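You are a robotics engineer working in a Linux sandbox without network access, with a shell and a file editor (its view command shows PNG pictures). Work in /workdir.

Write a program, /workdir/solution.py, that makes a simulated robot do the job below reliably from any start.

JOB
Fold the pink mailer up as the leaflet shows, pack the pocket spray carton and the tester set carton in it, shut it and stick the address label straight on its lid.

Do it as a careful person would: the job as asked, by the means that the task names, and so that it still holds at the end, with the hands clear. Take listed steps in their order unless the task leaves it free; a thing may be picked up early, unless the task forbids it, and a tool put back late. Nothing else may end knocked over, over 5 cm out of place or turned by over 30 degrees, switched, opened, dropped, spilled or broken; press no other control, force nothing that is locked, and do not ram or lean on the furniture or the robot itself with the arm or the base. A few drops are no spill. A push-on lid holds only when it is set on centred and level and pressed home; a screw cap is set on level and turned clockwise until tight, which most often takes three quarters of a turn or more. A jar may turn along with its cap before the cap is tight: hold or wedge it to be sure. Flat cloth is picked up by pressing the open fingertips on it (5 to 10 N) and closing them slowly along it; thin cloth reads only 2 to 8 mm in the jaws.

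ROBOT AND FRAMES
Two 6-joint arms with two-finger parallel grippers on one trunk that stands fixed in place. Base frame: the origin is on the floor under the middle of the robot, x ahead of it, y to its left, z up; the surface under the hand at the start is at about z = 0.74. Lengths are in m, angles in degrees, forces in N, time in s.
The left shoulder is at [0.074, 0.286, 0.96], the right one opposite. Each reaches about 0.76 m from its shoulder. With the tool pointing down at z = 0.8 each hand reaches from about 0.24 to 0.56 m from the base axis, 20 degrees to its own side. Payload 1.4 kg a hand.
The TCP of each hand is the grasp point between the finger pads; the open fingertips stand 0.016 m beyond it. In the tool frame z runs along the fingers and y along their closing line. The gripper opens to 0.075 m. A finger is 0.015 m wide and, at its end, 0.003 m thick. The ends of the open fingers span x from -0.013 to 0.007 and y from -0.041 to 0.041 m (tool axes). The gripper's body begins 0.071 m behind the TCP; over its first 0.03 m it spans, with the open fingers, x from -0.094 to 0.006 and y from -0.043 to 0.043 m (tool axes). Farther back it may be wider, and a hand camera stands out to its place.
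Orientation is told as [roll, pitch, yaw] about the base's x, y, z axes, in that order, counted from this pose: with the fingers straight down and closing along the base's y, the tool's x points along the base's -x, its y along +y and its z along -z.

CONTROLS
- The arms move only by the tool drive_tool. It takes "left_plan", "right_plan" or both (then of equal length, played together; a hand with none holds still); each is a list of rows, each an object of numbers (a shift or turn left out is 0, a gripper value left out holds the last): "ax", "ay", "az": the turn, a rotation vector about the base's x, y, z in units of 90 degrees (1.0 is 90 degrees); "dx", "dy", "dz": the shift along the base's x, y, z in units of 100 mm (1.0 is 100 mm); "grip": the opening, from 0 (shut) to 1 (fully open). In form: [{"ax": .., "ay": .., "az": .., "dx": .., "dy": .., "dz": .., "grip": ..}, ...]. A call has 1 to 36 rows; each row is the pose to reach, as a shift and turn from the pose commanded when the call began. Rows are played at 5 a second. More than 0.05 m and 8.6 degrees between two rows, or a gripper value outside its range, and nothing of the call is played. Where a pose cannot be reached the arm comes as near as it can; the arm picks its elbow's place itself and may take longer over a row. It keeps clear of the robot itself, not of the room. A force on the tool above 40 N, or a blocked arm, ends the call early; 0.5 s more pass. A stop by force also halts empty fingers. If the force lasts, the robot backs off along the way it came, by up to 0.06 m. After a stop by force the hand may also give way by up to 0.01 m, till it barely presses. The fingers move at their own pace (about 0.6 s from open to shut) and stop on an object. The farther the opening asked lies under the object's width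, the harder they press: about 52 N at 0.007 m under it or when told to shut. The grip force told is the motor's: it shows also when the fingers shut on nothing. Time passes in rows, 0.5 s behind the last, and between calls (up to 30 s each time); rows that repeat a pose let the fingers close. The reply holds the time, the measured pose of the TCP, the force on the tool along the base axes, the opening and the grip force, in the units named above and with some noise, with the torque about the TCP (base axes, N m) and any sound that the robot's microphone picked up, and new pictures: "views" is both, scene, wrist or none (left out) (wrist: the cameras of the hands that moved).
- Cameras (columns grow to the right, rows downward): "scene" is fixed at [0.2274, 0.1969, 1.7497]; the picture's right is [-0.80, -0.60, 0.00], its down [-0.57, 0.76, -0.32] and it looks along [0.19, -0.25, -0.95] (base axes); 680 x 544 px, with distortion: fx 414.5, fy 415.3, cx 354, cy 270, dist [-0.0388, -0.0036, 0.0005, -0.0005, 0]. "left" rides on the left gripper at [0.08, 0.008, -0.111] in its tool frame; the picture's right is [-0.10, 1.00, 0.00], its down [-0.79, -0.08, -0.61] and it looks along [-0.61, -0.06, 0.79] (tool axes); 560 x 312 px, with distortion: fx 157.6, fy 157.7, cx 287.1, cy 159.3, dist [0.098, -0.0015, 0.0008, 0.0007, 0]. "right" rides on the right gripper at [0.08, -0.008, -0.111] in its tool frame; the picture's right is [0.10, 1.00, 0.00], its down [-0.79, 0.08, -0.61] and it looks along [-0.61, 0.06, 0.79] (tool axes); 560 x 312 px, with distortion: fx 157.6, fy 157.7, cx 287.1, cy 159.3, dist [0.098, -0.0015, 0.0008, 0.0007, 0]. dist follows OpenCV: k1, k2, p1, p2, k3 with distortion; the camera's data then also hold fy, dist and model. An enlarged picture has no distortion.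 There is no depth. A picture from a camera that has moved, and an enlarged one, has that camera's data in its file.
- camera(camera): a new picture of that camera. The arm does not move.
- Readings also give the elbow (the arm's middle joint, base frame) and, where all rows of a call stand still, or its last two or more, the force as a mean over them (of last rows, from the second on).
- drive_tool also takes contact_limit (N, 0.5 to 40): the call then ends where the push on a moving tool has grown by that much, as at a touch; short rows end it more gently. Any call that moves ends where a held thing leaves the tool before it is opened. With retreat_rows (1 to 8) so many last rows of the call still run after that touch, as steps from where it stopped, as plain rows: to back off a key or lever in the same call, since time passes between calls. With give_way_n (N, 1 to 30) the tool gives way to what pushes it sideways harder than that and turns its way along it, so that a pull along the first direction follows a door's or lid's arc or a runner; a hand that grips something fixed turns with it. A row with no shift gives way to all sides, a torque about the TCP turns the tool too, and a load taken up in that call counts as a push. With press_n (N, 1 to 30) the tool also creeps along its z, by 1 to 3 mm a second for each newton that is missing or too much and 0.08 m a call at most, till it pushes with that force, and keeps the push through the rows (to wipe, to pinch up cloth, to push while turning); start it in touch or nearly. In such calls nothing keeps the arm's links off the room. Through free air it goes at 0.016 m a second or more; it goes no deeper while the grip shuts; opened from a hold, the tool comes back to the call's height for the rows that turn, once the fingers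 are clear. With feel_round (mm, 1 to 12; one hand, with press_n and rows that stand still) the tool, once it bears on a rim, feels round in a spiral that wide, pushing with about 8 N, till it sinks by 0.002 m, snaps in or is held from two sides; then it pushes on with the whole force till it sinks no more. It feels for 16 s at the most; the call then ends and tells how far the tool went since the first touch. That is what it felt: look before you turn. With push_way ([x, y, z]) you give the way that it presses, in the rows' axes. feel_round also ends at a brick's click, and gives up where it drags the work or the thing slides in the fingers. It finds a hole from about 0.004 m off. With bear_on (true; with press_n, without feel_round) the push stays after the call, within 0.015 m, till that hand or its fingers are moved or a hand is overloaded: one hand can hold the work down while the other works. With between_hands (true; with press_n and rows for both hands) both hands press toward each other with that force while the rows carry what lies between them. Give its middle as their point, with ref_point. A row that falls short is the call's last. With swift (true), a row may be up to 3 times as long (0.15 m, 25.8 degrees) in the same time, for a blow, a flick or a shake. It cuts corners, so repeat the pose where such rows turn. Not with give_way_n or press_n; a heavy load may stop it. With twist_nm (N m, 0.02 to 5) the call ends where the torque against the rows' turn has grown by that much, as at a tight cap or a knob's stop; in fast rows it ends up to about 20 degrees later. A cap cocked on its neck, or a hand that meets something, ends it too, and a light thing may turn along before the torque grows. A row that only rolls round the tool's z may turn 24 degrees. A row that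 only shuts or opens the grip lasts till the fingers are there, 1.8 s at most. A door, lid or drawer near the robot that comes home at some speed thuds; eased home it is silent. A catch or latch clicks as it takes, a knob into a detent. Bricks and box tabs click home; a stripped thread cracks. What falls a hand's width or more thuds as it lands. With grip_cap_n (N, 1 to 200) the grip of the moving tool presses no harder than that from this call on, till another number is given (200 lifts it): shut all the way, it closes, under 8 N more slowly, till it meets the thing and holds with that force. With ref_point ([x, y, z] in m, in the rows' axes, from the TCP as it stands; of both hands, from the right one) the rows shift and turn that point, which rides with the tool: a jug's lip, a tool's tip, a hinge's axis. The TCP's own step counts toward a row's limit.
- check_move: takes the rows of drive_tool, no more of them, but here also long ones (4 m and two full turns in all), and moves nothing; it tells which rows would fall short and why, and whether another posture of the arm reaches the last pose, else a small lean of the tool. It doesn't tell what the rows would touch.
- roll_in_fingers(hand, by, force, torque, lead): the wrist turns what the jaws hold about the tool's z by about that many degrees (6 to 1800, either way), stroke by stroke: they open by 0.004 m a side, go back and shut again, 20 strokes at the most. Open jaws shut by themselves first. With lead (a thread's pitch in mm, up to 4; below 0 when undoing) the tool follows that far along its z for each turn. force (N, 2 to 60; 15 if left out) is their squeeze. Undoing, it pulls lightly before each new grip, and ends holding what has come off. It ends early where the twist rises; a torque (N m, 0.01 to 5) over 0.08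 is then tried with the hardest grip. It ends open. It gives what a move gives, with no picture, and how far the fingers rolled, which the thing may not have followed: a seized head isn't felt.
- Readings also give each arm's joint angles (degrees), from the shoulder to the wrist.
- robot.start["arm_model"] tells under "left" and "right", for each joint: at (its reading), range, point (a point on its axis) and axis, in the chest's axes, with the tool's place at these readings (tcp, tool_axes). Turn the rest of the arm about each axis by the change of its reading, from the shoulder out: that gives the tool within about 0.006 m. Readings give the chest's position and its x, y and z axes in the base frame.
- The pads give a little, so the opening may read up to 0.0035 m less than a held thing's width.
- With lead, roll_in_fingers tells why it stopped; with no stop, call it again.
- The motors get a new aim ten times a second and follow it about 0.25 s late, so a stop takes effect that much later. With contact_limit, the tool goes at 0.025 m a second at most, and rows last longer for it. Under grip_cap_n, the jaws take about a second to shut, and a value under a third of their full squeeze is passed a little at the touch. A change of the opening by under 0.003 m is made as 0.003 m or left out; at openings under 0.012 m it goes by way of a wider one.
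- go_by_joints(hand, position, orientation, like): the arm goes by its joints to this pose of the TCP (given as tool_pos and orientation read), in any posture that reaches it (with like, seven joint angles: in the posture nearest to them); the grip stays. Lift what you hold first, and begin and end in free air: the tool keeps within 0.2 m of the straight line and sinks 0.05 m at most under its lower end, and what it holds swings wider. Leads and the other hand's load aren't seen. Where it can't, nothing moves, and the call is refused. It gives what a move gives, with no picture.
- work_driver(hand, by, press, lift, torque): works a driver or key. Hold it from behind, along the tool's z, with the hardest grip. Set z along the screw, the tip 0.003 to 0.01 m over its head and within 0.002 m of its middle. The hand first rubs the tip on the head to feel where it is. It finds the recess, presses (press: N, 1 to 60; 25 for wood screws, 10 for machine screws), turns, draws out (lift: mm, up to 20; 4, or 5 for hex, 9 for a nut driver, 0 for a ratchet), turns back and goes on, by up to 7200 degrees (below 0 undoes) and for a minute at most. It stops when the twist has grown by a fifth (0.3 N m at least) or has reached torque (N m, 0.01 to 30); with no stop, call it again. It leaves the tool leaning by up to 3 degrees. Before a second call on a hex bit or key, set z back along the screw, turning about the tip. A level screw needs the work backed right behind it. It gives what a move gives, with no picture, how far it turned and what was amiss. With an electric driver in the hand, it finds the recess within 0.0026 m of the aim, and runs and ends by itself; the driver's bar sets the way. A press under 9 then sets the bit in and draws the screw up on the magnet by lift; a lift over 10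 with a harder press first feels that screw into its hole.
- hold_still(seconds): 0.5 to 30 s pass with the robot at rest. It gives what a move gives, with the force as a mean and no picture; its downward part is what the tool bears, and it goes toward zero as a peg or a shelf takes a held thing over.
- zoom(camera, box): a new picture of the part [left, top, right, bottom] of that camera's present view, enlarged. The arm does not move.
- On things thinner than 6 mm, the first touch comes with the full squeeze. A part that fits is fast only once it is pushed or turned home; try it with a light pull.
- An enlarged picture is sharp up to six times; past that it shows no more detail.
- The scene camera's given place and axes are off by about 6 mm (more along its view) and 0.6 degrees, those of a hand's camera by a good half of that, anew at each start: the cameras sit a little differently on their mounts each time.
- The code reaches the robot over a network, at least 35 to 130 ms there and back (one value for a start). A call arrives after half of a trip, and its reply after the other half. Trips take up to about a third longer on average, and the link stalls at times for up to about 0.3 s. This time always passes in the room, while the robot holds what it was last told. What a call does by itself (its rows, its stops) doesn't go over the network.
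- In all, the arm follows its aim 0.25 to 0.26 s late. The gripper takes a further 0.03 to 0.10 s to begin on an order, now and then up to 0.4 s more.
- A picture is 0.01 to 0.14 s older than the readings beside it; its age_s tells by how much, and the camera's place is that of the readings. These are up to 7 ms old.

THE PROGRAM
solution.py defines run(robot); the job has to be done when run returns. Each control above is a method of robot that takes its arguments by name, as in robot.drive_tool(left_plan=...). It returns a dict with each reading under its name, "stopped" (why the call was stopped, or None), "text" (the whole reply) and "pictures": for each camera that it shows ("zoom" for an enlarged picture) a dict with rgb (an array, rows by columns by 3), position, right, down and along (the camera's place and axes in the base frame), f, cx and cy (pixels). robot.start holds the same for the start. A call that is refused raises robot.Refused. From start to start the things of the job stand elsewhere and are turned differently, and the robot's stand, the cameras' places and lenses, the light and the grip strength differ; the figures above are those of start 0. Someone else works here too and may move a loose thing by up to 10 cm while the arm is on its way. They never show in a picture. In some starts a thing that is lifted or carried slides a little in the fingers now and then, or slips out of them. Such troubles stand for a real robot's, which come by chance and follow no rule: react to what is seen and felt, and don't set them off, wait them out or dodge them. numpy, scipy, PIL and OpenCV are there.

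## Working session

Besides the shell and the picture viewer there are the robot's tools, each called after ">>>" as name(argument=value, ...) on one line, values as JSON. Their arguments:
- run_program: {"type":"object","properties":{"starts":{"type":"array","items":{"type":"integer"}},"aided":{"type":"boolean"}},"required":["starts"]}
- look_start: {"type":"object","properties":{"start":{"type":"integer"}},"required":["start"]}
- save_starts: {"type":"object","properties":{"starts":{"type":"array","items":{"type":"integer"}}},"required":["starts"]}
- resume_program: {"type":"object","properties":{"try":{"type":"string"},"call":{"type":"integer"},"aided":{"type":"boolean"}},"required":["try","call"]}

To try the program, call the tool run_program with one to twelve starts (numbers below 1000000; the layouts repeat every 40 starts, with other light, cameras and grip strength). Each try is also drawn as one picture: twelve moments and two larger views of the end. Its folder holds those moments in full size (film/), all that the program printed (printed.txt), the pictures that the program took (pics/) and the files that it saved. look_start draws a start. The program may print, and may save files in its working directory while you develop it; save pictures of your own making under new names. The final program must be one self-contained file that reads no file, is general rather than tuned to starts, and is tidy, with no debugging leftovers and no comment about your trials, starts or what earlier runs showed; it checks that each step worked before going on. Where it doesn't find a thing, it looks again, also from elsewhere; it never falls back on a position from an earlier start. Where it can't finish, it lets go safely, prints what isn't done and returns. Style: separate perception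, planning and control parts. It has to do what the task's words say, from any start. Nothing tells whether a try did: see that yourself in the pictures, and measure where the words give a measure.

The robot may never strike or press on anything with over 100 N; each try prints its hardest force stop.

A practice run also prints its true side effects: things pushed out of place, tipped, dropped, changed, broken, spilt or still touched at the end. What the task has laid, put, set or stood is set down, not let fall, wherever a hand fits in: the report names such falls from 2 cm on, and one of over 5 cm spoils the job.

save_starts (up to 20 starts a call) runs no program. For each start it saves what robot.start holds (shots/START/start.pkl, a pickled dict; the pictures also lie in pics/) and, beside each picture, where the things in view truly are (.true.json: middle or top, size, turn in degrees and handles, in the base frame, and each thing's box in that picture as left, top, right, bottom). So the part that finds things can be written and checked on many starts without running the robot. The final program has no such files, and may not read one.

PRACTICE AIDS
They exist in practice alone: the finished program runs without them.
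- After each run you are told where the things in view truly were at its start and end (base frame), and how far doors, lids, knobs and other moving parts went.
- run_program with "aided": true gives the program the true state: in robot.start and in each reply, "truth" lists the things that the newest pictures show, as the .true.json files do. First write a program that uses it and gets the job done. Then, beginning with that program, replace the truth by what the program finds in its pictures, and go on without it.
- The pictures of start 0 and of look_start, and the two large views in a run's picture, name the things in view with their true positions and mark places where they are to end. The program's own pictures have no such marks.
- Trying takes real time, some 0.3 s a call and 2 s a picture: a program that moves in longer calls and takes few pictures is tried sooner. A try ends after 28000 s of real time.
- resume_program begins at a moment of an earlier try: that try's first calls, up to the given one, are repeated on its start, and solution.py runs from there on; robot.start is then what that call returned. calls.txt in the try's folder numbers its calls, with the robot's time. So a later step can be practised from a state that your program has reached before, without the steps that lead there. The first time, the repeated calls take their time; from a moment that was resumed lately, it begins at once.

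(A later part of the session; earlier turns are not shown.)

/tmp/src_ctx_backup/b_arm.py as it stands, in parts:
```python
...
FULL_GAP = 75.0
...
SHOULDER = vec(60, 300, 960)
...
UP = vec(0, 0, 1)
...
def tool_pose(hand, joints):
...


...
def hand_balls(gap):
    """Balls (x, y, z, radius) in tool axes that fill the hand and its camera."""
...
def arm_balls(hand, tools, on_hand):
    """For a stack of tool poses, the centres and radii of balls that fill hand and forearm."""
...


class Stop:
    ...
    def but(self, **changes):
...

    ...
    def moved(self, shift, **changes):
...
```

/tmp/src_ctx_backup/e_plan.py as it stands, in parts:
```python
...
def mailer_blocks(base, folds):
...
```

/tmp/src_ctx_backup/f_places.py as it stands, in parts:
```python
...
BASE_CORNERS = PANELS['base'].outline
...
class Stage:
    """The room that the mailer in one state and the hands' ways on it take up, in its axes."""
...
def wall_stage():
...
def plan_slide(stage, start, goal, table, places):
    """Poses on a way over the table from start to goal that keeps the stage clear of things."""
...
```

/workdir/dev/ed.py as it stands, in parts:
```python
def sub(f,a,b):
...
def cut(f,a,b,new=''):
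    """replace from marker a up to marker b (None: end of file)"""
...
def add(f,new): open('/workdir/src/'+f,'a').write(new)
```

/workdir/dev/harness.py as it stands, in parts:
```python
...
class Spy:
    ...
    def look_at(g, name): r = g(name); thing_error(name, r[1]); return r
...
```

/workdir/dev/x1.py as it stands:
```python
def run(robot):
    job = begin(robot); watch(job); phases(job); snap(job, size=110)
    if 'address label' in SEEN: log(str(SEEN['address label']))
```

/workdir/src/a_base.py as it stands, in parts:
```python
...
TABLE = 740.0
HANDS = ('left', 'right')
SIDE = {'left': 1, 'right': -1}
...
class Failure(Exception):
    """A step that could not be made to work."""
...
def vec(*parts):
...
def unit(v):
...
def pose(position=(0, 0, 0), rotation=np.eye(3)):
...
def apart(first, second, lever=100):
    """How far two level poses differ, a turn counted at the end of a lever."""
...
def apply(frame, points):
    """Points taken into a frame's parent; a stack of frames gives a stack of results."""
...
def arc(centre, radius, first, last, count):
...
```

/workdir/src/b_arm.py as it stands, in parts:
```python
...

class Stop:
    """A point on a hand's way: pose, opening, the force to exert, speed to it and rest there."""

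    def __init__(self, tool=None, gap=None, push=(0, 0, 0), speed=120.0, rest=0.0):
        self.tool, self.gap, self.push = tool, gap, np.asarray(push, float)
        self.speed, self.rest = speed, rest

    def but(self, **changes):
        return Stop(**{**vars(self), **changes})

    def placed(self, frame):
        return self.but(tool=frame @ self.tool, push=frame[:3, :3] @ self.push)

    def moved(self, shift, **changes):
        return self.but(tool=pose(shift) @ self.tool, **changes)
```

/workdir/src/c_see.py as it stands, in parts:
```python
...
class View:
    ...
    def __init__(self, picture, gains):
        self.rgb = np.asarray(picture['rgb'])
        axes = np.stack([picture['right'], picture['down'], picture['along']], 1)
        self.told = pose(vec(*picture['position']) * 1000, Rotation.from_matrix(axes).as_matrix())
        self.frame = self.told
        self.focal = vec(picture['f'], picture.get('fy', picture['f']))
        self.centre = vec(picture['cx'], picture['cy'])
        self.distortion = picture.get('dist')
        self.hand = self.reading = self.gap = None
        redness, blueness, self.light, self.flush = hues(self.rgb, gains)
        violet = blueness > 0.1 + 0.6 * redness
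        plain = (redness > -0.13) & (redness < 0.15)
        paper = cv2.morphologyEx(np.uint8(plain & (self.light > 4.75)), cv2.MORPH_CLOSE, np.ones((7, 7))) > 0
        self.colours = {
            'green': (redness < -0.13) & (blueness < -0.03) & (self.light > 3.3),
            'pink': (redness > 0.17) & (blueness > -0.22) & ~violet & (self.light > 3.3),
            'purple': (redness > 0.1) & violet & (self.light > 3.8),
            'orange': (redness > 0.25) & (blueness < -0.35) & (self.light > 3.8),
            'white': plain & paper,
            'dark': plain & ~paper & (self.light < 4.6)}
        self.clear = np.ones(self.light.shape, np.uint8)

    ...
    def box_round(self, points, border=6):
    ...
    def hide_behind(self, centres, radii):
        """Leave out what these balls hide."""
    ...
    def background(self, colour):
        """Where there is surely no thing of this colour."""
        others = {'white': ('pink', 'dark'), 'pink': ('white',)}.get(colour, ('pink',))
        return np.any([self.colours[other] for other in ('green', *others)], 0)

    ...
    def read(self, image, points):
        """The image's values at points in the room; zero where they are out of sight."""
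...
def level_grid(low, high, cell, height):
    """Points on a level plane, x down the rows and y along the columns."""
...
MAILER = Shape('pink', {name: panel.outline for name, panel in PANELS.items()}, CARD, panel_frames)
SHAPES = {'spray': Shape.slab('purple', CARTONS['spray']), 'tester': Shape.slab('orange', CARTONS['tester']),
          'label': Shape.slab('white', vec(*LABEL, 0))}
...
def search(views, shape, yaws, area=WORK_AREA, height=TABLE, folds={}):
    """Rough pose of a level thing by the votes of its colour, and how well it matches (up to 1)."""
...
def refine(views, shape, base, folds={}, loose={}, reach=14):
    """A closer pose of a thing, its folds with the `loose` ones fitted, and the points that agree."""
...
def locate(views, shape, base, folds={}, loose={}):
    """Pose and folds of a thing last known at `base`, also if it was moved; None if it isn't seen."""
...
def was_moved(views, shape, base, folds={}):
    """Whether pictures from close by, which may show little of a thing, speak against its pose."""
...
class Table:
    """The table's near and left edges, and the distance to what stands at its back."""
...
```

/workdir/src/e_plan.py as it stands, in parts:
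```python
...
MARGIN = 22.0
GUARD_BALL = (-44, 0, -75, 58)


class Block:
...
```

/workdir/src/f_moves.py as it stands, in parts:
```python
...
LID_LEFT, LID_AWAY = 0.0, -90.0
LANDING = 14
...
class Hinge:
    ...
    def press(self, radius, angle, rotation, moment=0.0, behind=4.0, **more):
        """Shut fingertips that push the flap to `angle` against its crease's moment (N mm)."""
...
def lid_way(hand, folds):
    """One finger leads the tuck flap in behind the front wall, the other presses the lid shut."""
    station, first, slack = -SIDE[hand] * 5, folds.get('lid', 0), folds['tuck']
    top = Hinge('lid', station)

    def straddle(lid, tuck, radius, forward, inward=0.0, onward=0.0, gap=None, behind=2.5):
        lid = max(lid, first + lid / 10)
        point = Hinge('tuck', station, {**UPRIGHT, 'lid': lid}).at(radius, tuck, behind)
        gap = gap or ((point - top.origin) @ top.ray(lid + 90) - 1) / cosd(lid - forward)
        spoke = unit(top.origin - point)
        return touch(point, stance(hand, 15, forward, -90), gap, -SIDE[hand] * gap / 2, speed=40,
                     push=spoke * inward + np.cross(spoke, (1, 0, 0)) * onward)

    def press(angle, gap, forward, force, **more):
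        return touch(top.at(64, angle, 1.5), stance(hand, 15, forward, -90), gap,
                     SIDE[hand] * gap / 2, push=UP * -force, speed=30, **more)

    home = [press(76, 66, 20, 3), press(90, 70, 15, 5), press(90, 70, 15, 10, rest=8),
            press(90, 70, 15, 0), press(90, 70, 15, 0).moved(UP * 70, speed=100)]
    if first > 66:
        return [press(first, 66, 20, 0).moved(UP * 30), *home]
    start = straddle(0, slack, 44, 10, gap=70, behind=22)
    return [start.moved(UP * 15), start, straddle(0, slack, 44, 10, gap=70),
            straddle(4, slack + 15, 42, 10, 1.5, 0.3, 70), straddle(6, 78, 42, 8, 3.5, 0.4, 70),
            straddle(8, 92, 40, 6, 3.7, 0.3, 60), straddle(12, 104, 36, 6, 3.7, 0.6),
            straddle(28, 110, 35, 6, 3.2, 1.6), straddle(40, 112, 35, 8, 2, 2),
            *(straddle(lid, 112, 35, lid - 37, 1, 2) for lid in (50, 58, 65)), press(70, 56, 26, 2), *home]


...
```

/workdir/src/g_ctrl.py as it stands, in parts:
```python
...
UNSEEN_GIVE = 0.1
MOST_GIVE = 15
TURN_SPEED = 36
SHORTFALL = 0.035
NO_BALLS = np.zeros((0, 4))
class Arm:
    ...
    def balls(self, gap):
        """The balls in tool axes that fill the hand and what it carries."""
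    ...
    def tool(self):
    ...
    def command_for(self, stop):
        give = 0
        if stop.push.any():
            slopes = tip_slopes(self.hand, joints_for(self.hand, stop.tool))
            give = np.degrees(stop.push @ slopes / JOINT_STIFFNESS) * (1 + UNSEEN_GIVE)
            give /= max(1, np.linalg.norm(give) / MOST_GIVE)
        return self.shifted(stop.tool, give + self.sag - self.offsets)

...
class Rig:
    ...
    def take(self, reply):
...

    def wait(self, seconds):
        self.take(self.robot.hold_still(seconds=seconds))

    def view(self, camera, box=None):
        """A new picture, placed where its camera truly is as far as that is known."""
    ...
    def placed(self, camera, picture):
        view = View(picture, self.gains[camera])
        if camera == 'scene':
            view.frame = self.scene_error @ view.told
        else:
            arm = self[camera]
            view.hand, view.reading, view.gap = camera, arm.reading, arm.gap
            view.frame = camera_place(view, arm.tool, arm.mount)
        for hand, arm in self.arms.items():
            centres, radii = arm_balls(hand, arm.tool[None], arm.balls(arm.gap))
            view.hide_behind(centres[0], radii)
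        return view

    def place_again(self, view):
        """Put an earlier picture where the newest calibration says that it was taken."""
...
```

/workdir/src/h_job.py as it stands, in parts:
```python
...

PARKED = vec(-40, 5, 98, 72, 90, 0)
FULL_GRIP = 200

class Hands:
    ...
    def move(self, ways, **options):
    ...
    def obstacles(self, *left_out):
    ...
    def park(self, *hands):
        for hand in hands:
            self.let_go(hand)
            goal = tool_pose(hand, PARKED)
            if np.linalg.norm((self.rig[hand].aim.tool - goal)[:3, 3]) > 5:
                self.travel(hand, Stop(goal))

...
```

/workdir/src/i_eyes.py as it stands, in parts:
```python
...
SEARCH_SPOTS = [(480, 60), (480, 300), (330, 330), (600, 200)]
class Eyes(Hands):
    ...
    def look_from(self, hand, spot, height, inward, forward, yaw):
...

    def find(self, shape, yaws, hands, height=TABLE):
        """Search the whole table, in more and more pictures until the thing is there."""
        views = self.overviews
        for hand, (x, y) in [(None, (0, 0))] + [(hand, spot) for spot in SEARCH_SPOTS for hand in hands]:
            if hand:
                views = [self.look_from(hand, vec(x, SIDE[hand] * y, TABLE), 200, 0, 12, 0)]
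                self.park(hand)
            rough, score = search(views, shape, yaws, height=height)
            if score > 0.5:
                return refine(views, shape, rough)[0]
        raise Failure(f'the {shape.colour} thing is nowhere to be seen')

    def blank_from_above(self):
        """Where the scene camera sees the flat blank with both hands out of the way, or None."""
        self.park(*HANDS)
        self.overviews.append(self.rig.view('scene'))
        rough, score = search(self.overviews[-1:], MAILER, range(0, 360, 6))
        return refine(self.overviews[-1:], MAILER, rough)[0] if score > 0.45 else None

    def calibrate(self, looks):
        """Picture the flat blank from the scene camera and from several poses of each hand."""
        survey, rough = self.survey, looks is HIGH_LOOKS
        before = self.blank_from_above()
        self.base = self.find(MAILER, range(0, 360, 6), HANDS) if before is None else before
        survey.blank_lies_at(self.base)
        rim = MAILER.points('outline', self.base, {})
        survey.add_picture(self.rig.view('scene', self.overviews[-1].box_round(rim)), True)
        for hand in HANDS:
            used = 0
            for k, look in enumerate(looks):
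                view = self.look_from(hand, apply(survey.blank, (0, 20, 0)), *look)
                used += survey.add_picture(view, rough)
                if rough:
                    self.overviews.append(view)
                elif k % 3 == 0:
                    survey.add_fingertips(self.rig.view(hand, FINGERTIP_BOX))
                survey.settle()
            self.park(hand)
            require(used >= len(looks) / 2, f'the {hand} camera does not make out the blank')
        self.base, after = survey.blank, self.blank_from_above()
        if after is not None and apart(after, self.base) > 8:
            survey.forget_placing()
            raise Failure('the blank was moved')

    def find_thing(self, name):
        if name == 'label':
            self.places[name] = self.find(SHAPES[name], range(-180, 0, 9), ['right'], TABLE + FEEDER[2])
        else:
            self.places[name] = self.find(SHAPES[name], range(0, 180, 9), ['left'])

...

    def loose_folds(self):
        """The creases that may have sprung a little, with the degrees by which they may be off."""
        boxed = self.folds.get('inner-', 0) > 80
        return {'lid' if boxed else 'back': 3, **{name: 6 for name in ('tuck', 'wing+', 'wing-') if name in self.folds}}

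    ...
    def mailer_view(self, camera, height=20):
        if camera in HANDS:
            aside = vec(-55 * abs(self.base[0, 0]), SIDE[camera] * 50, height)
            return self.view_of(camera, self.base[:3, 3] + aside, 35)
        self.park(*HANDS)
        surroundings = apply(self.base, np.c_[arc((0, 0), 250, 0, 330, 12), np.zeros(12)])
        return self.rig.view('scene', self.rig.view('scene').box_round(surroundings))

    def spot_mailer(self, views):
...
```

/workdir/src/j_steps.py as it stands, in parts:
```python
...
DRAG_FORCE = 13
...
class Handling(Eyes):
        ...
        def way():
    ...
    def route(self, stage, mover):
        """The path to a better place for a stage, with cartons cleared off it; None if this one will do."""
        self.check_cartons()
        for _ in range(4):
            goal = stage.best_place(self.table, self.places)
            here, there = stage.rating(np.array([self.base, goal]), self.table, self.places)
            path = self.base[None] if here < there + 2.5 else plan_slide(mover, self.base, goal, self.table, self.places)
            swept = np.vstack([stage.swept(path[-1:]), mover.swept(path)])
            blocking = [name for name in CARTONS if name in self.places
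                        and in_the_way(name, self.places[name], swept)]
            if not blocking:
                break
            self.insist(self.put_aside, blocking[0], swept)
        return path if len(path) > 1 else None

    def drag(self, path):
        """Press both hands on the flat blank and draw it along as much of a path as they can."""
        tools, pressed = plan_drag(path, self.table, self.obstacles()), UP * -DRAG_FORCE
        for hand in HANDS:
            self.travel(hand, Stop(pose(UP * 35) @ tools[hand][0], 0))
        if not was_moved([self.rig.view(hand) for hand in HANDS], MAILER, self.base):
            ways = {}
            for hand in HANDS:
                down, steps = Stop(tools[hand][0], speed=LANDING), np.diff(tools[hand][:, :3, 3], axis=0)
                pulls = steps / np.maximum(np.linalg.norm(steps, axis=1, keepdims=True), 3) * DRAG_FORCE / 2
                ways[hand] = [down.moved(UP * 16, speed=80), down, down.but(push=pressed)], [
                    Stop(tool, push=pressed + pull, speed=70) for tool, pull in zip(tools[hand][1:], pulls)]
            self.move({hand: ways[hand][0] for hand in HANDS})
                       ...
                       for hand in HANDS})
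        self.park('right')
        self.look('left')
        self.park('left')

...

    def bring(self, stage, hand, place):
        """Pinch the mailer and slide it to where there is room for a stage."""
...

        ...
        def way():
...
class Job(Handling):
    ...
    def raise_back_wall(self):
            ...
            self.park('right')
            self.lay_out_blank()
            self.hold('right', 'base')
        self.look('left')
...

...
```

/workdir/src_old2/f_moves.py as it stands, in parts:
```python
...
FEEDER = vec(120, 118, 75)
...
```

```bash
cd /workdir; cat > /tmp/p.py <<'E'
exec(open('/workdir/dev/ed.py').read())
sub('g_ctrl.py',"MOST_GIVE = 15\n","MOST_GIVE = 15\nMOST_LAG = 102\n")
sub('g_ctrl.py',"            give /= max(1, np.linalg.norm(give) / MOST_GIVE)\n",
"""            lag = 1000 * np.linalg.norm(slopes @ np.radians(give))
            give /= max(1, np.linalg.norm(give) / MOST_GIVE, lag / MOST_LAG)
""")
sub('g_ctrl.py',"""            centres, radii = arm_balls(hand, arm.tool[None], arm.balls(arm.gap))
            view.hide_behind(centres[0], radii)
""","""            view.hide_behind(*whole_arm_balls(hand, arm.tool, arm.balls(arm.gap)))
""")
sub('g_ctrl.py',"""    def wait(self, seconds):
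        self.take(self.robot.hold_still(seconds=seconds))

""","")
sub('b_arm.py',"""class Stop:""",'''def whole_arm_balls(hand, tool, on_hand):
    """The same for one pose, with the upper arm."""
    centres, radii = arm_balls(hand, tool[None], on_hand)
    upper_arm = np.linspace(SHOULDER * (1, SIDE[hand], 1), centres[0, -1], 6)
    return np.vstack([centres[0], upper_arm]), np.append(radii, [45] * 6)


class Stop:''')
add('e_plan.py','''

def plan_rest(hand, eye):
    """A pose for the idle arm in which it hides little of the table from a camera at `eye`."""
    rays = np.array([unit(spot - eye) for spot in level_grid((230, -280), (560, 300), 40, TABLE).reshape(-1, 3)])

    def hidden(tool):
        centres, radii = whole_arm_balls(hand, tool, hand_balls(FULL_GAP))
        return (np.linalg.norm(np.cross(centres - eye, rays[:, None]), axis=2) < radii).any(1).mean()

    tools = tool_pose(hand, RESTING_JOINTS)
    return tools[np.argmin([hidden(tool) + 0.1 * k for k, tool in enumerate(tools)])]
''')
sub('e_plan.py',"GUARD_BALL = (-44, 0, -75, 58)\n","GUARD_BALL = (-44, 0, -75, 58)\nRESTING_JOINTS = [(-40, 5, 98, 72, 90, 0), (-100, 5, 104, 66, 90, 0), (-100, 30, 71, 74, 90, 0)]\n")
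sub('h_job.py',"PARKED = vec(-40, 5, 98, 72, 90, 0)\n","")
sub('h_job.py',"            goal = tool_pose(hand, PARKED)\n","            goal = plan_rest(hand, self.rig.scene_place)\n")
# colours
sub('c_see.py',"""            'dark': plain & ~paper & (self.light < 4.6)}""","""            'dim': ~paper & (self.light < 4.6),
            'dark': plain & ~paper & (self.light < 4.6)}""")
sub('c_see.py',"{'white': ('pink', 'dark'),","{'white': ('pink', 'dim'),")
cut('i_eyes.py',"    def find(self, shape","    def calibrate(",'''    def find(self, shape, yaws, views, hands, height=TABLE, least=0.5):
        """Search the whole table in these pictures, then with the hands' cameras until the thing is there."""
        for hand, (x, y) in [(None, (0, 0))] + [(hand, spot) for spot in SEARCH_SPOTS for hand in hands]:
            if hand:
                views = [self.look_from(hand, vec(x, SIDE[hand] * y, TABLE), 200, 0, 12, 0)]
                self.park(hand)
            rough, score = search(views, shape, yaws, height=height) if views else (None, 0)
            if score > least:
                return refine(views, shape, rough)[0]
        raise Failure(f'the {shape.colour} thing is nowhere to be seen')

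    def overview(self):
        """The scene camera's picture with both hands out of the way."""
        self.park(*HANDS)
        self.overviews.append(self.rig.view('scene'))
        return self.overviews[-1]

    def find_blank(self):
        self.base = self.find(MAILER, range(0, 360, 6), [self.overview()], HANDS)

''')
sub('i_eyes.py',"""        before = self.blank_from_above()
        self.base = self.find(MAILER, range(0, 360, 6), HANDS) if before is None else before
""","""        self.find_blank()
""")
sub('i_eyes.py',"""        self.base, after = survey.blank, self.blank_from_above()
        if after is not None and apart(after, self.base) > 8:
""","""        self.base, after = survey.blank, locate([self.overview()], MAILER, survey.blank)
        if after and apart(after[0], self.base) > 8:
""")
cut('i_eyes.py',"    def find_thing(self","    def loose_folds(",'''    def find_thing(self, name, views):
        if name == 'label':
            self.places[name] = self.find(SHAPES[name], range(-180, 0, 9), views, ['right'], TABLE + FEEDER[2], 0.72)
        else:
            self.places[name] = self.find(SHAPES[name], range(0, 180, 9), views, ['left'])

    def find_things(self):
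        for view in self.overviews:
            self.rig.place_again(view)
        for name in SHAPES:
            self.find_thing(name, self.overviews)
        self.look_at('label')
        self.table = Table(self.overviews, self.obstacles() + mailer_blocks(self.base, {}))

''')
sub('i_eyes.py',"""                self.park(hand)
                self.overviews = [self.rig.view('scene')]
                self.find_thing(name)
""","""                self.find_thing(name, [self.overview()] * (attempt % 2 == 0))
""")
sub('i_eyes.py',"""        self.park(*HANDS)
        surroundings = apply(self.base, np.c_[arc((0, 0), 250, 0, 330, 12), np.zeros(12)])
        return self.rig.view('scene', self.rig.view('scene').box_round(surroundings))
""","""        surroundings = apply(self.base, np.c_[arc((0, 0), 250, 0, 330, 12), np.zeros(12)])
        return self.rig.view('scene', self.overview().box_round(surroundings))
""")
sub('j_steps.py',"""            path = self.base[None] if here < there + 2.5 else plan_slide(mover, self.base, goal, self.table, self.places)
""","""            stays = here < there + 2.5 or apart(self.base, goal) < 15
            path = self.base[None] if stays else plan_slide(mover, self.base, goal, self.table, self.places)
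""")
cut('j_steps.py',"        if not was_moved([self.rig.view(hand) for hand in HANDS]","    def bring(",'''        landings, pulls = {}, {}
        for hand in HANDS:
            down, steps = Stop(tools[hand][0], speed=LANDING), np.diff(tools[hand][:, :3, 3], axis=0)
            drags = steps / np.maximum(np.linalg.norm(steps, axis=1, keepdims=True), 3) * DRAG_FORCE / 2
            landings[hand] = [down.moved(UP * 16, speed=80), down, down.but(push=pressed)]
            pulls[hand] = [Stop(tool, push=pressed + drag, speed=70) for tool, drag in zip(tools[hand][1:], drags)]
        self.move(landings)
        self.move({hand: pulls[hand] + [Stop(push=pressed)] for hand in HANDS}, in_step=True)
        self.base = path[len(tools['left']) - 1]
        self.move({hand: [Stop(self.rig[hand].tool), Stop(pose(UP * 40) @ self.rig[hand].tool)] for hand in HANDS})

    def lay_out_blank(self):
        stage, mover = wall_stage(), Stage(LID_LEFT, {}, {}, np.array([(0, 41, 0)]) + BASE_CORNERS / 2)
        for _ in range(8):
            self.find_blank()
            path = self.route(stage, mover)
            if path is None:
                self.berth = self.base
                return
            self.drag(path)
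        raise Failure('the blank does not follow the hands')

''')
sub('j_steps.py',"""            self.park('right')
            self.lay_out_blank()
""","""            self.lay_out_blank()
""")
sub('f_moves.py',"home = [press(76, 66, 20, 3),","home = [press(78, 68, 14, 3),")
sub('f_moves.py',"""            *(straddle(lid, 112, 35, lid - 37, 1, 2) for lid in (50, 58, 65)), press(70, 56, 26, 2), *home]""",
"""            straddle(50, 112, 35, 13, 1, 2), straddle(58, 112, 32, 21, 1, 2), straddle(66, 112, 23, 29, 1, 2),
            press(70, 60, 14, 2), *home]""")
E
python /tmp/p.py; grep -n "PARKED\|blank_from_above\|rig.wait" src/*.py dev/harness.py dev/dry.py; cat src/f_places.py
```

```text
# ============================================================== planning: places on the table

WALLS_UP = {'front': 86, 'back': 82}
BASE_CORNERS = PANELS['base'].outline
BEST_SPOT = vec(400, -10)


def side_folded(hand):
    return {name + MARK[hand]: 90 for name in ('front ear', 'back ear', 'outer', 'top', 'inner')}


TRAY = {'front': 90, 'back': 90, **side_folded('right'), **side_folded('left')}
SHUT = {**TRAY, 'lid': 90, 'tuck': 90, 'wing+': 90, 'wing-': 90}


def thinned(balls, cell=16):
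    return balls[np.unique(np.round(balls / cell), axis=0, return_index=True)[1]]


def shortfall(have, want, unit_of_cost):
    return (np.maximum(want - have, 0) / unit_of_cost) ** 2


def candidate_places(facing):
    return np.array([flat_pose(x, y, facing + yaw) for yaw in (0, -8, 8, -16, 16)
                     for x in range(315, 511, 15) for y in range(-180, 181, 15)])


class Stage:
    """The room that the mailer in one state and the hands' ways on it take up, in its axes."""

    def __init__(self, facing, folds, ways, carried=BASE_CORNERS):
        self.facing, self.carried, self.tools = facing, carried, {}
        card = MAILER.points('edge', np.eye(4), folds)
        self.card, self.hands = thinned(np.c_[card, np.zeros(len(card))]), np.zeros((0, 4))
        for hand, way in ways.items():
            self.tools[hand] = np.array([stop.tool for stop in way])
            for stop in way:
                balls = np.vstack([GUARD_BALL, hand_balls(stop.gap)])
                self.hands = np.vstack([self.hands, np.c_[apply(stop.tool, balls[:, :3]), balls[:, 3]]])
        self.hands = thinned(self.hands[self.hands[:, 2] - self.hands[:, 3] < 135])
        low = self.hands[(self.hands[:, 3] < GUARD_BALL[3]) & (self.hands[:, 2] - self.hands[:, 3] < 90)]
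        self.balls = np.vstack([self.card, low])

    @staticmethod
    def clearance(block, bases, balls):
        return (block.distance(apply(bases, balls[:, :3])) - balls[:, 3]).min(-1, initial=500)

    def costs(self, bases, table, places):
        """How ill each of a stack of poses suits the stage, by cause."""
        costs = {'edge': shortfall(table.inset(apply(bases, self.carried)).min(-1), 12, 4),
                 'back': shortfall(self.clearance(table, bases, self.card), 20, 5),
                 'trunk': shortfall(self.clearance(TRUNK, bases, self.hands), 28, 3)
                 + shortfall(self.clearance(TRUNK, bases, self.card), -15, 12)}
        for hand, tools in self.tools.items():
            costs[hand] = shortfall(joint_room(hand, bases[:, None] @ tools).min(-1), 12, 2.5)
        for name, place in places.items():
            near = shortfall(self.clearance(thing_block(name, place), bases, self.balls), 22, 5)
            costs[name] = np.minimum(near, 14) if name in CARTONS else near
        return costs

    def rating(self, bases, table, places):
        """All costs together, with that of lying far from the middle or turned aside."""
        askew = wrap(np.degrees(np.arctan2(bases[:, 1, 0], bases[:, 0, 0])) - self.facing)
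        return (sum(self.costs(bases, table, places).values()) + (askew / 8) ** 2
                + (np.linalg.norm(bases[:, :2, 3] - BEST_SPOT, axis=1) / 70) ** 2)

    def best_place(self, table, places):
        bases = candidate_places(self.facing)
        return bases[self.rating(bases, table, places).argmin()]

    def swept(self, bases):
        """The balls in the room that are low enough to meet a carton."""
        low = self.balls[self.balls[:, 2] - self.balls[:, 3] < 28]
        return thinned(np.c_[apply(bases, low[:, :3]).reshape(-1, 3), np.tile(low[:, 3], len(bases))], 10)


def side_stage(hand):
    """One hand folds the ears and the double wall on its side while the other holds the mailer."""
    holder, (scoop, lifts) = OTHER[hand], scoop_way(hand)
    holds = pinch_way(holder, 'front', WALLS_UP) + pinch_way(holder, 'lid', WALLS_UP) * (hand == 'right')
    return Stage(LID_AWAY, {**WALLS_UP, **(side_folded('right') if hand == 'left' else {})}, {
        holder: holds + [holds[-1].moved(UP * lifts[0])],
        hand: ear_way(hand, 'front') + ear_way(hand, 'back') + scoop + roll_way(hand) + click_way(hand)})


def wall_stage():
    under, bend = front_wall_way()
    left = (sum(prise_way(), []) + back_wall_way() + pinch_way('left', 'lid', WALLS_UP)
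            + tilt_way(WALLS_UP) + hold_down_way('left') + pinch_way('left', 'front', WALLS_UP))
    return Stage(LID_LEFT, {}, {'left': left, 'right': hold_down_way('right') + under + bend},
                 np.vstack([BASE_CORNERS * (0.8, 1, 1), (0, TUCK_END + 5, 0)]))


def lid_stage(hand, grip=None):
    """Both hands fold the wings, `hand` shuts the lid and the right one lays the label."""
    ways = {each: pinch_way(each, 'tuck', TRAY) + wing_way(each) for each in HANDS}
    ways[hand] += tuck_way(hand) + lid_way(hand, {'tuck': 42})
    if grip:
        ways['right'] += [stop.placed(LABEL_SPOT) for stop in grip.lay_way()]
    return Stage(LID_AWAY, TRAY, ways)


def plan_label(table, label, bases):
    """The grip that best takes the label and lays it on the mailer at one of these poses.

    Gives the grips with their costs at each pose."""
    options = []
    for flip in (-1, 1):
        for askew in range(-60, 61, 15):
            def taking(slope):
                grip = LabelGrip(slope, askew, flip)
                tools = label @ np.array([stop.tool for stop in grip.take_way() + grip.peel_way()])
                trunk = Room('right', hand_balls(40), []).clearances(tools).min()
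                return (shortfall(joint_room('right', tools).min(), 10, 2.5) + shortfall(trunk, 15, 4)
                        + ((slope - 58) / 8) ** 2 + (askew / 25) ** 2), slope

            cost, slope = min(map(taking, range(40, 76, 5)))
            options.append((cost, LabelGrip(slope, askew, flip)))
    rated = []
    for cost, grip in sorted(options, key=lambda option: option[0])[:8]:
        stage = Stage(LID_AWAY, SHUT, {'right': [stop.placed(LABEL_SPOT) for stop in grip.lay_way()]})
        rated.append((grip, cost + sum(stage.costs(bases, table, {'label': label}).values())))
    return rated


def plan_finish(table, label):
    """Which hand shuts the lid and how the label is gripped, so that one place suits both."""
    bases = candidate_places(LID_AWAY)
    shutting = {hand: lid_stage(hand).rating(bases, table, {'label': label}) + 2 * (hand == 'right')
                for hand in HANDS}
    options = [((shutting[hand] + costs).min(), hand, grip)
               for grip, costs in plan_label(table, label, bases) for hand in HANDS]
    return min(options, key=lambda option: option[0])[1:]


def plan_slide(stage, start, goal, table, places):
    """Poses on a way over the table from start to goal that keeps the stage clear of things."""
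    swing = wrap(yaw_of(goal) - yaw_of(start))
    count = int(max(abs(swing) / 8, np.linalg.norm((goal - start)[:2, 3]) / 20)) + 7
    parts = np.linspace(0, 1, count)
    yaws = yaw_of(start) + swing * np.interp(range(count), (2, count - 3), (0, 1))
    line = start[:2, 3] + parts[:, None] * (goal - start)[:2, 3]
    asides = level_grid((-135, -135), (136, 136), 15, 0).reshape(-1, 3)[:, :2]
    moves = (np.linalg.norm(asides[:, None] - asides, axis=2) / 16) ** 2
    total, came_from = np.where(asides.any(1), np.inf, 0), []
    for place, yaw in zip(line[1:], yaws[1:]):
        bases = np.repeat(flat_pose(*place, yaw)[None], len(asides), 0)
        bases[:, :2, 3] += asides
        came_from.append((total + moves).argmin(1))
        total = (total + moves).min(1) + sum(stage.costs(bases, table, places).values())
    chosen = [len(asides) // 2]
    for step in came_from[::-1]:
        chosen.insert(0, step[chosen[0]])
    way = line + asides[chosen]
    way[1:-1] = (way[:-2] + 2 * way[1:-1] + way[2:]) / 4
    return np.array([flat_pose(*place, yaw) for place, yaw in zip(way, yaws)])


def in_the_way(name, place, swept):
    return (thing_block(name, place).distance(swept[:, :3]) - swept[:, 3]).min() < 6


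def plan_parking(room, name, table, places, swept):
    """A pose for a carton clear of what will be swept, from which it can be packed later."""
    outline = np.vstack([face.edge for face in SHAPES[name].faces.values()])[::4]
    spots = np.array([flat_pose(x, y, yaw) for x in range(200, 640, 15) for y in range(-150, 450, 15)
                      for yaw in range(0, 180, 30)])
    spots = spots[(table.inset(apply(spots, outline * 0.8)).min(1) > 0)]
    points = apply(spots, outline)
    spans, nearest = cKDTree(swept[:, :2]).query(points[..., :2], 3)
    clearance = (spans - swept[nearest, 3]).min((1, 2))
    clearance[cKDTree(swept[:, :2]).query(spots[:, :2, 3])[0] < 35] = -50
    for block in [table] + [thing_block(other, place) for other, place in places.items() if other != name]:
        clearance = np.minimum(clearance, block.distance(points).min(1) - 8)
    merit = (np.minimum(clearance, 20) + np.minimum(clearance, 50) / 5
             - np.linalg.norm(spots[:, :2, 3] - (330, 330), axis=1) / 40)
    box = packed_place(name, flat_pose(*BEST_SPOT, LID_AWAY))
    for spot in spots[np.argsort(-merit)[:150]]:
        if (plan_carry(room, name, places[name], spot)[0] > 0 and plan_carry(room, name, spot, box)[0] > 0):
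            return spot
    raise Failure('there is no room to put a carton aside')


def pressing_tools(hand, points):
    """Tool poses for pressing on points of the table; they tilt ahead to reach far ones."""
    far = np.linalg.norm((points - SHOULDER * (1, SIDE[hand], 1))[..., :2], axis=-1)
    poses = np.array([tip_at(vec(0, 0, 0), lean(hand, 22, forward)) for forward in range(31)])
    tools = poses[np.clip((far - 400) / 6, 0, 30).astype(int)]
    tools[..., :3, 3] += points
    return tools


def plan_drag(path, table, blocks):
    """Each hand's poses as it presses on the flat blank, for as much of a path as both can follow."""
    grid = level_grid((-180, -80), (181, 241), 20, CARD + 1).reshape(-1, 3)
    ring = np.c_[arc((0, 0), 24, 0, 315, 8), np.zeros(8)]
    spots = grid[np.all([np.any([face.holds(grid + step + 0.01) for face in MAILER.faces.values()], 0)
                         for step in ring], 0)]
    points, tools, room = apply(path, spots), {}, {}
    for hand in HANDS:
        tools[hand] = pressing_tools(hand, points)
        clearances = Room(hand, hand_balls(0), blocks).clearances(tools[hand].reshape(-1, 4, 4))
        clearance = np.minimum(clearances.min(1), clearances[:, -1] - 25)
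        room[hand] = np.min([joint_room(hand, tools[hand]) - 6, clearance.reshape(points.shape[:2]) / 2 - 6,
                             table.inset(points) / 2 - 8], 0)
    beside = points[:, :, None, 1] - points[:, None, :, 1]
    ease = np.minimum(np.minimum(room['left'][:, :, None], room['right'][:, None, :]), (beside - 90) / 4)
    ease = np.minimum.accumulate(ease, 0)
    span = np.linalg.norm(spots[:, None] - spots, axis=2)
    off_centre = np.linalg.norm((spots[:, None] + spots) / 2 - (0, 41, 0), axis=2)
    steps = (ease > 0).sum(0) * (span > 150)
    score = steps + np.minimum(span, 260) / 30 - off_centre / 60 + np.clip(ease[-1], 0, 10) / 10
    pair = np.unravel_index(np.where(steps > 2, score, -99).argmax(), score.shape)
    require(steps[pair] > 2, 'the blank lies out of reach')
    return {hand: tools[hand][:steps[pair], spot] for hand, spot in zip(HANDS, pair)}


def plan_look(room, target, inward, forward=10, yaw=0):
    """A pose from which the hand's camera has a point in view, as near the given lean as there is room."""
    options = [(abs(more) / 15 + abs(ahead) / 10 + abs(distance - 115) / 25,
                lean(room.hand, inward + more, forward + ahead, yaw), distance)
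               for more in (0, -15, 15, -30) for ahead in (0, -10, 12, 24) for distance in (115, 85, 150, 200)]
    tools = np.array([tip_at(target - rotation[:, 2] * distance, rotation) for _, rotation, distance in options])
    costs = (shortfall(room.clearances(tools).min(1), 22, 4) + shortfall(joint_room(room.hand, tools), 10, 2)
             + [option[0] for option in options])
    return tools[costs.argmin()]
```

```bash
cd /workdir; python dev/mk.py dev/x1.py
```

```text
(no output)
```

>>> run_program(starts=[0,2,3], aided=true)

```text
start 0: the program ran to its end; ended at 816 s after 502 calls; force stops 0; side effects: none; picture: runs/083_start0/film.png
truly, at the start (base frame, m): pink mailer middle [0.38, -0.168, 0.741], turned 91.0 degrees; pocket spray carton middle [0.27, 0.19, 0.749], turned -132.0 degrees; pink mailer inside top [0.376, -0.168, 0.742], turned 91.0 degrees; tester set carton middle [0.451, 0.222, 0.748], turned 76.0 degrees; address label middle [0.459, -0.388, 0.815], turned -117.0 degrees; pink mailer back wall middle [0.299, -0.169, 0.741], turned to -0.0 degrees (shut 90.0, open 0.0); pink mailer left back ear middle [0.302, -0.275, 0.741], turned to 0.0 degrees (shut 90.0, open 0.0); pink mailer left outer wall middle [0.381, -0.284, 0.741], turned to -0.0 degrees (shut 90.0, open 0.0); pink mailer lid middle [0.22, -0.17, 0.741], turned to -0.0 degrees (shut 90.0, open 0.0); pink mailer left wall top middle [0.382, -0.316, 0.741], turned to -0.0 degrees (shut 90.0, open 0.0); pink mailer right inner wall middle [0.378, 0.012, 0.741], turned to -0.0 degrees (shut 90.0, open 0.0); pink mailer left lid wing middle [0.221, -0.268, 0.741], turned to 0.0 degrees (shut 90.0, open 0.0); pink mailer right back ear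 middle [0.3, -0.062, 0.741], turned to 0.0 degrees (shut 90.0, open 0.0); pink mailer right wall top middle [0.378, -0.019, 0.741], turned to -0.0 degrees (shut 90.0, open 0.0); pink mailer right lid wing middle [0.218, -0.071, 0.741], turned to 0.0 degrees (shut 90.0, open 0.0); pink mailer front wall middle [0.46, -0.167, 0.741], turned to 0.0 degrees (shut 90.0, open 0.0)
truly, at the end (base frame, m): pink mailer middle [0.396, -0.007, 0.741], turned -91.0 degrees; pocket spray carton middle [0.232, 0.263, 0.749], turned 180.0 degrees; pink mailer inside top [0.4, -0.007, 0.742], turned -91.0 degrees; tester set carton middle [0.515, 0.261, 0.748], turned -1.0 degrees; address label middle [0.459, -0.388, 0.815], turned -117.0 degrees; label feeder middle [0.497, -0.407, 0.777], turned -117.0 degrees; pink mailer left lid wing middle [0.45, 0.091, 0.85], turned to -0.4 degrees (shut 90.0, open 0.0); pink mailer right lid wing middle [0.446, -0.106, 0.85], turned to 0.4 degrees (shut 90.0, open 0.0); pink mailer left wall top middle [0.397, 0.078, 0.8], turned to 93.5 degrees (shut 90.0, open 0.0)
truly, parts that move: pink mailer back wall turns from 90 (shut) to 0 (open) degrees: -0 at the start, -0.1 to 139.1 on the way, 89.3 at the end; pink mailer left back ear turns from 90 (shut) to 0 (open) degrees: 0 at the start, -6.2 to 149.9 on the way, 89.4 at the end; pink mailer left outer wall turns from 90 (shut) to 0 (open) degrees: -0 at the start, -0 to 90 on the way, 89.5 at the end; pink mailer lid turns from 90 (shut) to 0 (open) degrees: -0 at the start, -3.2 to 11.6 on the way, 0.8 at the end; pink mailer left wall top turns from 90 (shut) to 0 (open) degrees: -0 at the start, -0 to 93.5 on the way, 93.5 at the end; pink mailer right inner wall turns from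 90 (shut) to 0 (open) degrees: -0 at the start, -0 to 111.5 on the way, 91.5 at the end; pink mailer left lid wing turns from 90 (shut) to 0 (open) degrees: 0 at the start, -0.4 to 0.4 on the way, -0.4 at the end; pink mailer right back ear turns from 90 (shut) to 0 (open) degrees: 0 at the start, -6.2 to 148.5 on the way, 89.4 at the end
t's bo check(row 9: the arm would meet the robot's bo check(row 9: the arm would meet the robot's bo check(row 9: the arm would meet the robot's bo !(left hand short: row 7 (row 7: the arm would meet the robot's body; sh) !(left hand short: row 1 (row 1: the arm would meet the robot's body; sh) !(left hand short: row 1 (row 1: the arm would meet the robot's body; sh) !(left hand short: row 1 (row 1: the arm would meet the robot's body; sh) !(left hand short: row 1 (row 1: the arm would meet the robot's body; sh) !(left hand short: row 1 (row 1: the arm would meet the robot's body; sh) !(left hand short: row 1 (row 1: the arm would meet the robot's body; sh) 
FAIL pack spray: a hand was stopped on its way CLEAR@452(a hand was stopped on its way) l<-4,-3,0> check(row 7: the arm would meet the robot's bo check(row 8: the arm would meet the robot's bo check(row 9: the arm would meet the robot's bo check(row 9: the arm would meet the robot's bo check(row 8: the arm would meet the robot's bo !(left hand short: row 7 (row 7: the arm would meet the robot's body; sh) !(left hand short: row 1 (row 1: the arm would meet the robot's body; sh) !(left hand short: row 1 (row 1: the arm would meet the robot's body; sh) !(left hand short: row 1 (row 1: the arm would meet the robot's body; sh) !(left hand short: row 1 (row 1: the arm would meet the robot's body; sh) !(left hand short: row 1 (row 1: the arm would meet the robot's body; sh) !(left hand short: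 row 1 (row 1: the arm would meet the robot's body; sh) 
FAIL pack spray: a hand was stopped on its way CLEAR@473(a hand was stopped on its way) l<-4,-3,0> check(row 7: the arm would meet the robot's bo check(row 8: the arm would meet the robot's bo check(row 9: the arm would meet the robot's bo check(row 9: the arm would meet the robot's bo check(row 9: the arm would meet the robot's bo !(left hand short: row 7 (row 7: the arm would meet the robot's body; sh) !(left hand short: row 1 (row 1: the arm would meet the robot's body; sh) !(left hand short: row 1 (row 1: the arm would meet the robot's body; sh) !(left hand short: row 1 (row 1: the arm would meet the robot's body; sh) !(left hand short: row 1 (row 1: the arm would meet the robot's body; sh) !(left hand short: row 1 (row 1: the arm would meet the robot's body; sh) !(left hand short: row 1 (row 1: the arm would meet the robot's body; sh) 
GAVE UP in step 16: a hand was stopped on its way
END t=815 i-86 L1 T0 sp(-267,-169,-89)z9 te(-270,114,90)z8 la(380,70,-26)z75

start 2: the program ran to its end; ended at 1178 s after 545 calls; force stops 0; side effects: order spray on the floor; order spray was dropped, not set down; pocket spray carton was let fall 73 cm into its place; picture: runs/083_start2/film.png
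truly, at the start (base frame, m): pink mailer middle [0.455, -0.029, 0.741], turned -131.0 degrees; pocket spray carton middle [0.349, 0.158, 0.749], turned 20.0 degrees; pink mailer inside top [0.458, -0.031, 0.742], turned -131.0 degrees; tester set carton middle [0.463, 0.245, 0.748], turned -15.0 degrees; address label middle [0.382, -0.293, 0.815], turned -103.0 degrees; pink mailer front wall middle [0.394, 0.024, 0.741], turned to 0.0 degrees (shut 90.0, open 0.0); pink mailer left front ear middle [0.464, 0.104, 0.741], turned to -0.0 degrees (shut 90.0, open 0.0); pink mailer right front ear middle [0.325, -0.058, 0.741], turned to -0.0 degrees (shut 90.0, open 0.0); pink mailer right inner wall middle [0.337, -0.165, 0.741], turned to -0.0 degrees (shut 90.0, open 0.0); pink mailer right wall top middle [0.358, -0.141, 0.741], turned to -0.0 degrees (shut 90.0, open 0.0); pink mailer right outer wall middle [0.378, -0.117, 0.741], turned to -0.0 degrees (shut 90.0, open 0.0); pink mailer left outer wall middle [0.531, 0.06, 0.741], turned to -0.0 degrees (shut 90.0, open 0.0); pink mailer left wall top middle [0.551, 0.084, 0.741], turned to -0.0 degrees (shut 90.0, open 0.0); pink mailer right back ear middle [0.445, -0.161, 0.741], turned to 0.0 degrees (shut 90.0, open 0.0); pink mailer left inner wall middle [0.572, 0.108, 0.741], turned to -0.0 degrees (shut 90.0, open 0.0); label feeder middle [0.424, -0.303, 0.777], turned -103.0 degrees
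truly, at the end (base frame, m): pink mailer middle [0.394, 0.001, 0.741], turned -90.0 degrees; pink mailer inside top [0.398, 0.001, 0.742], turned -90.0 degrees; tester set carton middle [0.555, 0.319, 0.748], turned 0.0 degrees; address label middle [0.382, -0.293, 0.815], turned -103.0 degrees; label feeder middle [0.424, -0.303, 0.777], turned -103.0 degrees; pink mailer right lid wing middle [0.445, -0.097, 0.85], turned to 0.2 degrees (shut 90.0, open 0.0)
truly, parts that move: pink mailer front wall turns from 90 (shut) to 0 (open) degrees: 0 at the start, 0 to 141.5 on the way, 89.7 at the end; pink mailer left front ear turns from 90 (shut) to 0 (open) degrees: -0 at the start, -10.9 to 152.4 on the way, 89.4 at the end; pink mailer right front ear turns from 90 (shut) to 0 (open) degrees: -0 at the start, -10.9 to 157 on the way, 89.4 at the end; pink mailer right inner wall turns from 90 (shut) to 0 (open) degrees: -0 at the start, -0 to 108 on the way, 86.2 at the end; pink mailer right wall top turns from 90 (shut) to 0 (open) degrees: -0 at the start, -0 to 93.4 on the way, 93 at the end; pink mailer right outer wall turns from 90 (shut) to 0 (open) degrees: -0 at the start, -0.1 to 89.8 on the way, 89.5 at the end; pink mailer left outer wall turns from 90 (shut) to 0 (open) degrees: -0 at the start, -0 to 89.9 on the way, 89.6 at the end; pink mailer left wall top turns from 90 (shut) to 0 (open) degrees: -0 at the start, -0 to 88.7 on the way, 82.5 at the end
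FAIL put_aside spray: the spray carton slipped from the fingers la<2,-6,-0> sp<1,2,-0> te<2,0,-1> la<2,-6,-0> sp<1,3,-1> !!STOP@42(stopped in row 3 (left hand): the held thing left the tool; the comman) 
FAIL raise_back_wall: the back wall does not stand r<-3,-0,-0> l<-1,2,-0> CLEAR@175(the fingers missed the card) m<-0,-0,0 B0/0> 
FAIL pack spray: the spray carton slipped from the fingers l<-4,-2,0> sp<-3,4,-1> !!STOP@421(stopped in row 5 (left hand): the held thing left the tool; the comman) 
FAIL pack spray: the purple thing is nowhere to be seen CLEAR@425(the spray carton slipped from the fingers) check(row 27: joint 6 at its end (1 is at the  check(row 28: joint 6 at its end (1 is at the  check(row 29: joint 6 at its end (1 is at the  check(row 16: joint 6 at its end (1 is at the  check(row 28: joint 6 at its end (1 is at the  l<-3,-2,0> 
FAIL pack spray: the purple thing is nowhere to be seen CLEAR@467(the purple thing is nowhere to be seen) l<-3,-2,-0> 
FAIL pack spray: the purple thing is nowhere to be seen CLEAR@502(the purple thing is nowhere to be seen) l<-3,-3,-0> 
GAVE UP in step 16: the purple thing is nowhere to be seen
END t=1178 i-97 L2 t-82 T0 sp(-342,-450,-112)z-731 te(-318,161,90)z8 la(294,-12,-13)z75

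start 3: the program ran to its end; ended at 480 s after 276 calls; force stops 1, the hardest at 40 N; side effects: none; picture: runs/083_start3/film.png
truly, at the start (base frame, m): pink mailer middle [0.496, -0.137, 0.741], turned -1.0 degrees; pocket spray carton middle [0.385, 0.206, 0.749], turned 97.0 degrees; pink mailer inside top [0.496, -0.133, 0.742], turned -1.0 degrees; tester set carton middle [0.631, 0.233, 0.748], turned -146.0 degrees; address label middle [0.431, -0.392, 0.815], turned -121.0 degrees; pink mailer left inner wall middle [0.316, -0.134, 0.741], turned to -0.0 degrees (shut 90.0, open 0.0); pink mailer left lid wing middle [0.4, 0.025, 0.741], turned to 0.0 degrees (shut 90.0, open 0.0); pink mailer left wall top middle [0.347, -0.135, 0.741], turned to -0.0 degrees (shut 90.0, open 0.0); pink mailer left outer wall middle [0.379, -0.135, 0.741], turned to -0.0 degrees (shut 90.0, open 0.0); pink mailer left back ear middle [0.39, -0.057, 0.741], turned to 0.0 degrees (shut 90.0, open 0.0); pink mailer left front ear middle [0.388, -0.214, 0.741], turned to -0.0 degrees (shut 90.0, open 0.0); pink mailer lid middle [0.498, 0.022, 0.741], turned to -0.0 degrees (shut 90.0, open 0.0); pink mailer tuck flap middle [0.499, 0.098, 0.741], turned to -0.0 degrees (shut 90.0, open 0.0); pink mailer front wall middle [0.494, -0.217, 0.741], turned to 0.0 degrees (shut 90.0, open 0.0); pink mailer back wall middle [0.497, -0.057, 0.741], turned to -0.0 degrees (shut 90.0, open 0.0); label feeder middle [0.468, -0.414, 0.777], turned -121.0 degrees
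truly, at the end (base frame, m): pink mailer middle [0.498, -0.066, 0.741], turned 11.0 degrees; pocket spray carton middle [0.441, 0.228, 0.749], turned 100.0 degrees; pink mailer inside top [0.497, -0.062, 0.742], turned 11.0 degrees; tester set carton middle [0.631, 0.233, 0.748], turned -146.0 degrees; address label middle [0.431, -0.392, 0.815], turned -121.0 degrees; label feeder middle [0.468, -0.414, 0.777], turned -121.0 degrees; pink mailer left front ear middle [0.408, -0.159, 0.758], turned to 0.5 degrees (shut 90.0, open 0.0); pink mailer left inner wall middle [0.322, -0.102, 0.742], turned to 0.0 degrees (shut 90.0, open 0.0)
truly, parts that move: pink mailer left inner wall turns from 90 (shut) to 0 (open) degrees: -0 at the start, -0 to -0 on the way, 0 at the end; pink mailer left lid wing turns from 90 (shut) to 0 (open) degrees: 0 at the start, 0 to 0 on the way, 0 at the end; pink mailer left wall top turns from 90 (shut) to 0 (open) degrees: -0 at the start, -0 to 1.1 on the way, 1.1 at the end; pink mailer left outer wall turns from 90 (shut) to 0 (open) degrees: -0 at the start, -0 to 0.4 on the way, -0 at the end; pink mailer left back ear turns from 90 (shut) to 0 (open) degrees: 0 at the start, -10.6 to 0.3 on the way, -1.5 at the end; pink mailer left front ear turns from 90 (shut) to 0 (open) degrees: -0 at the start, -0 to 0.6 on the way, 0.5 at the end; pink mailer lid turns from 90 (shut) to 0 (open) degrees: -0 at the start, -6.6 to 10.7 on the way, -0.2 at the end; pink mailer tuck flap turns from 90 (shut) to 0 (open) degrees: -0 at the start, -0 to 3.8 on the way, 0.2 at the end
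nd short: row 1 (row 1: the arm would meet the other arm; shor) !(right hand short: row 1 (row 1: the arm would meet the other arm; shor) r<-3,2,0> check(row 1: the arm would meet the other arm; check(row 15: joint 4 at its end (1 is at the  check(row 15: joint 4 at its end (1 is at the  check(row 7: the arm would meet the other arm; check(row 14: the arm can't take that pose fro !(right hand short: row 1 (row 1: the arm would meet the other arm; shor;the left forearm leant on something, up to 4 N) !(right hand short: row 1 (row 1: the arm would meet the other arm; shor) !(right hand short: row 1 (row 1: the arm would meet the other arm; shor) !(right hand short: row 1 (row 1: the arm would meet the other arm; shor) !(right hand short: row 1 (row 1: the arm would meet the other arm; shor) !(right hand short: row 1 (row 1: the arm would meet the other arm; shor) !(right hand short: row 1 (row 1: the arm would meet the other arm; shor) CLEAR@199(a hand was stopped on its way) !(left hand short: row 1 (row 1: the arm would meet the other arm; short) !(left hand short: row 6 (row 6: the arm would meet the other arm; short;the left forearm leant on something, up to 5 N) !(left hand short: row 2 (row 2: the arm would meet the other arm; short) check(row 1: the arm would meet the other arm; check(row 1: the arm would meet the other arm; check(row 1: the arm would meet the other arm; check(row 1: the arm would meet the other arm; check(row 1: the arm would meet the other arm; !(left hand short: row 1 (row 1: the arm would meet the other arm; short) !(left hand short: row 1 (row 1: the arm would meet the other arm; short) !(left hand short: row 1 (row 1: the arm would meet the other arm; short) !(left hand short: row 1 (row 1: the arm would meet the other arm; short) !(left hand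 short: row 1 (row 1: the arm would meet the other arm; short) !(left hand short: row 1 (row 1: the arm would meet the other arm; short) !(left hand short: row 1 (row 1: the arm would meet the other arm; short) m<-0,-0,0 F36/37> 
FAIL raise_front_wall: the front wall does not stand CLEAR@224(the front wall does not stand) l<-3,15,0> MOVED l<-1,21,0> MOVED l<-1,21,0> !!STOP@257(stopped in row 36 (left hand): the force on the tool passed its limit ) CLEAR@257(a hand was stopped on its way) m<0,-0,0 F36/37> B=72 be-=-2
GAVE UP in step 5: the front wall does not stand
END t=479 B72 be+-1 be--2 F37 fe+0 fe-0 i+0 i-0 L-0 o+0 o--0 t+-0 t-1 T0 sp(0,299,89)z9 te(188,268,-157)z8 la(-128,-307,-132)z75
```

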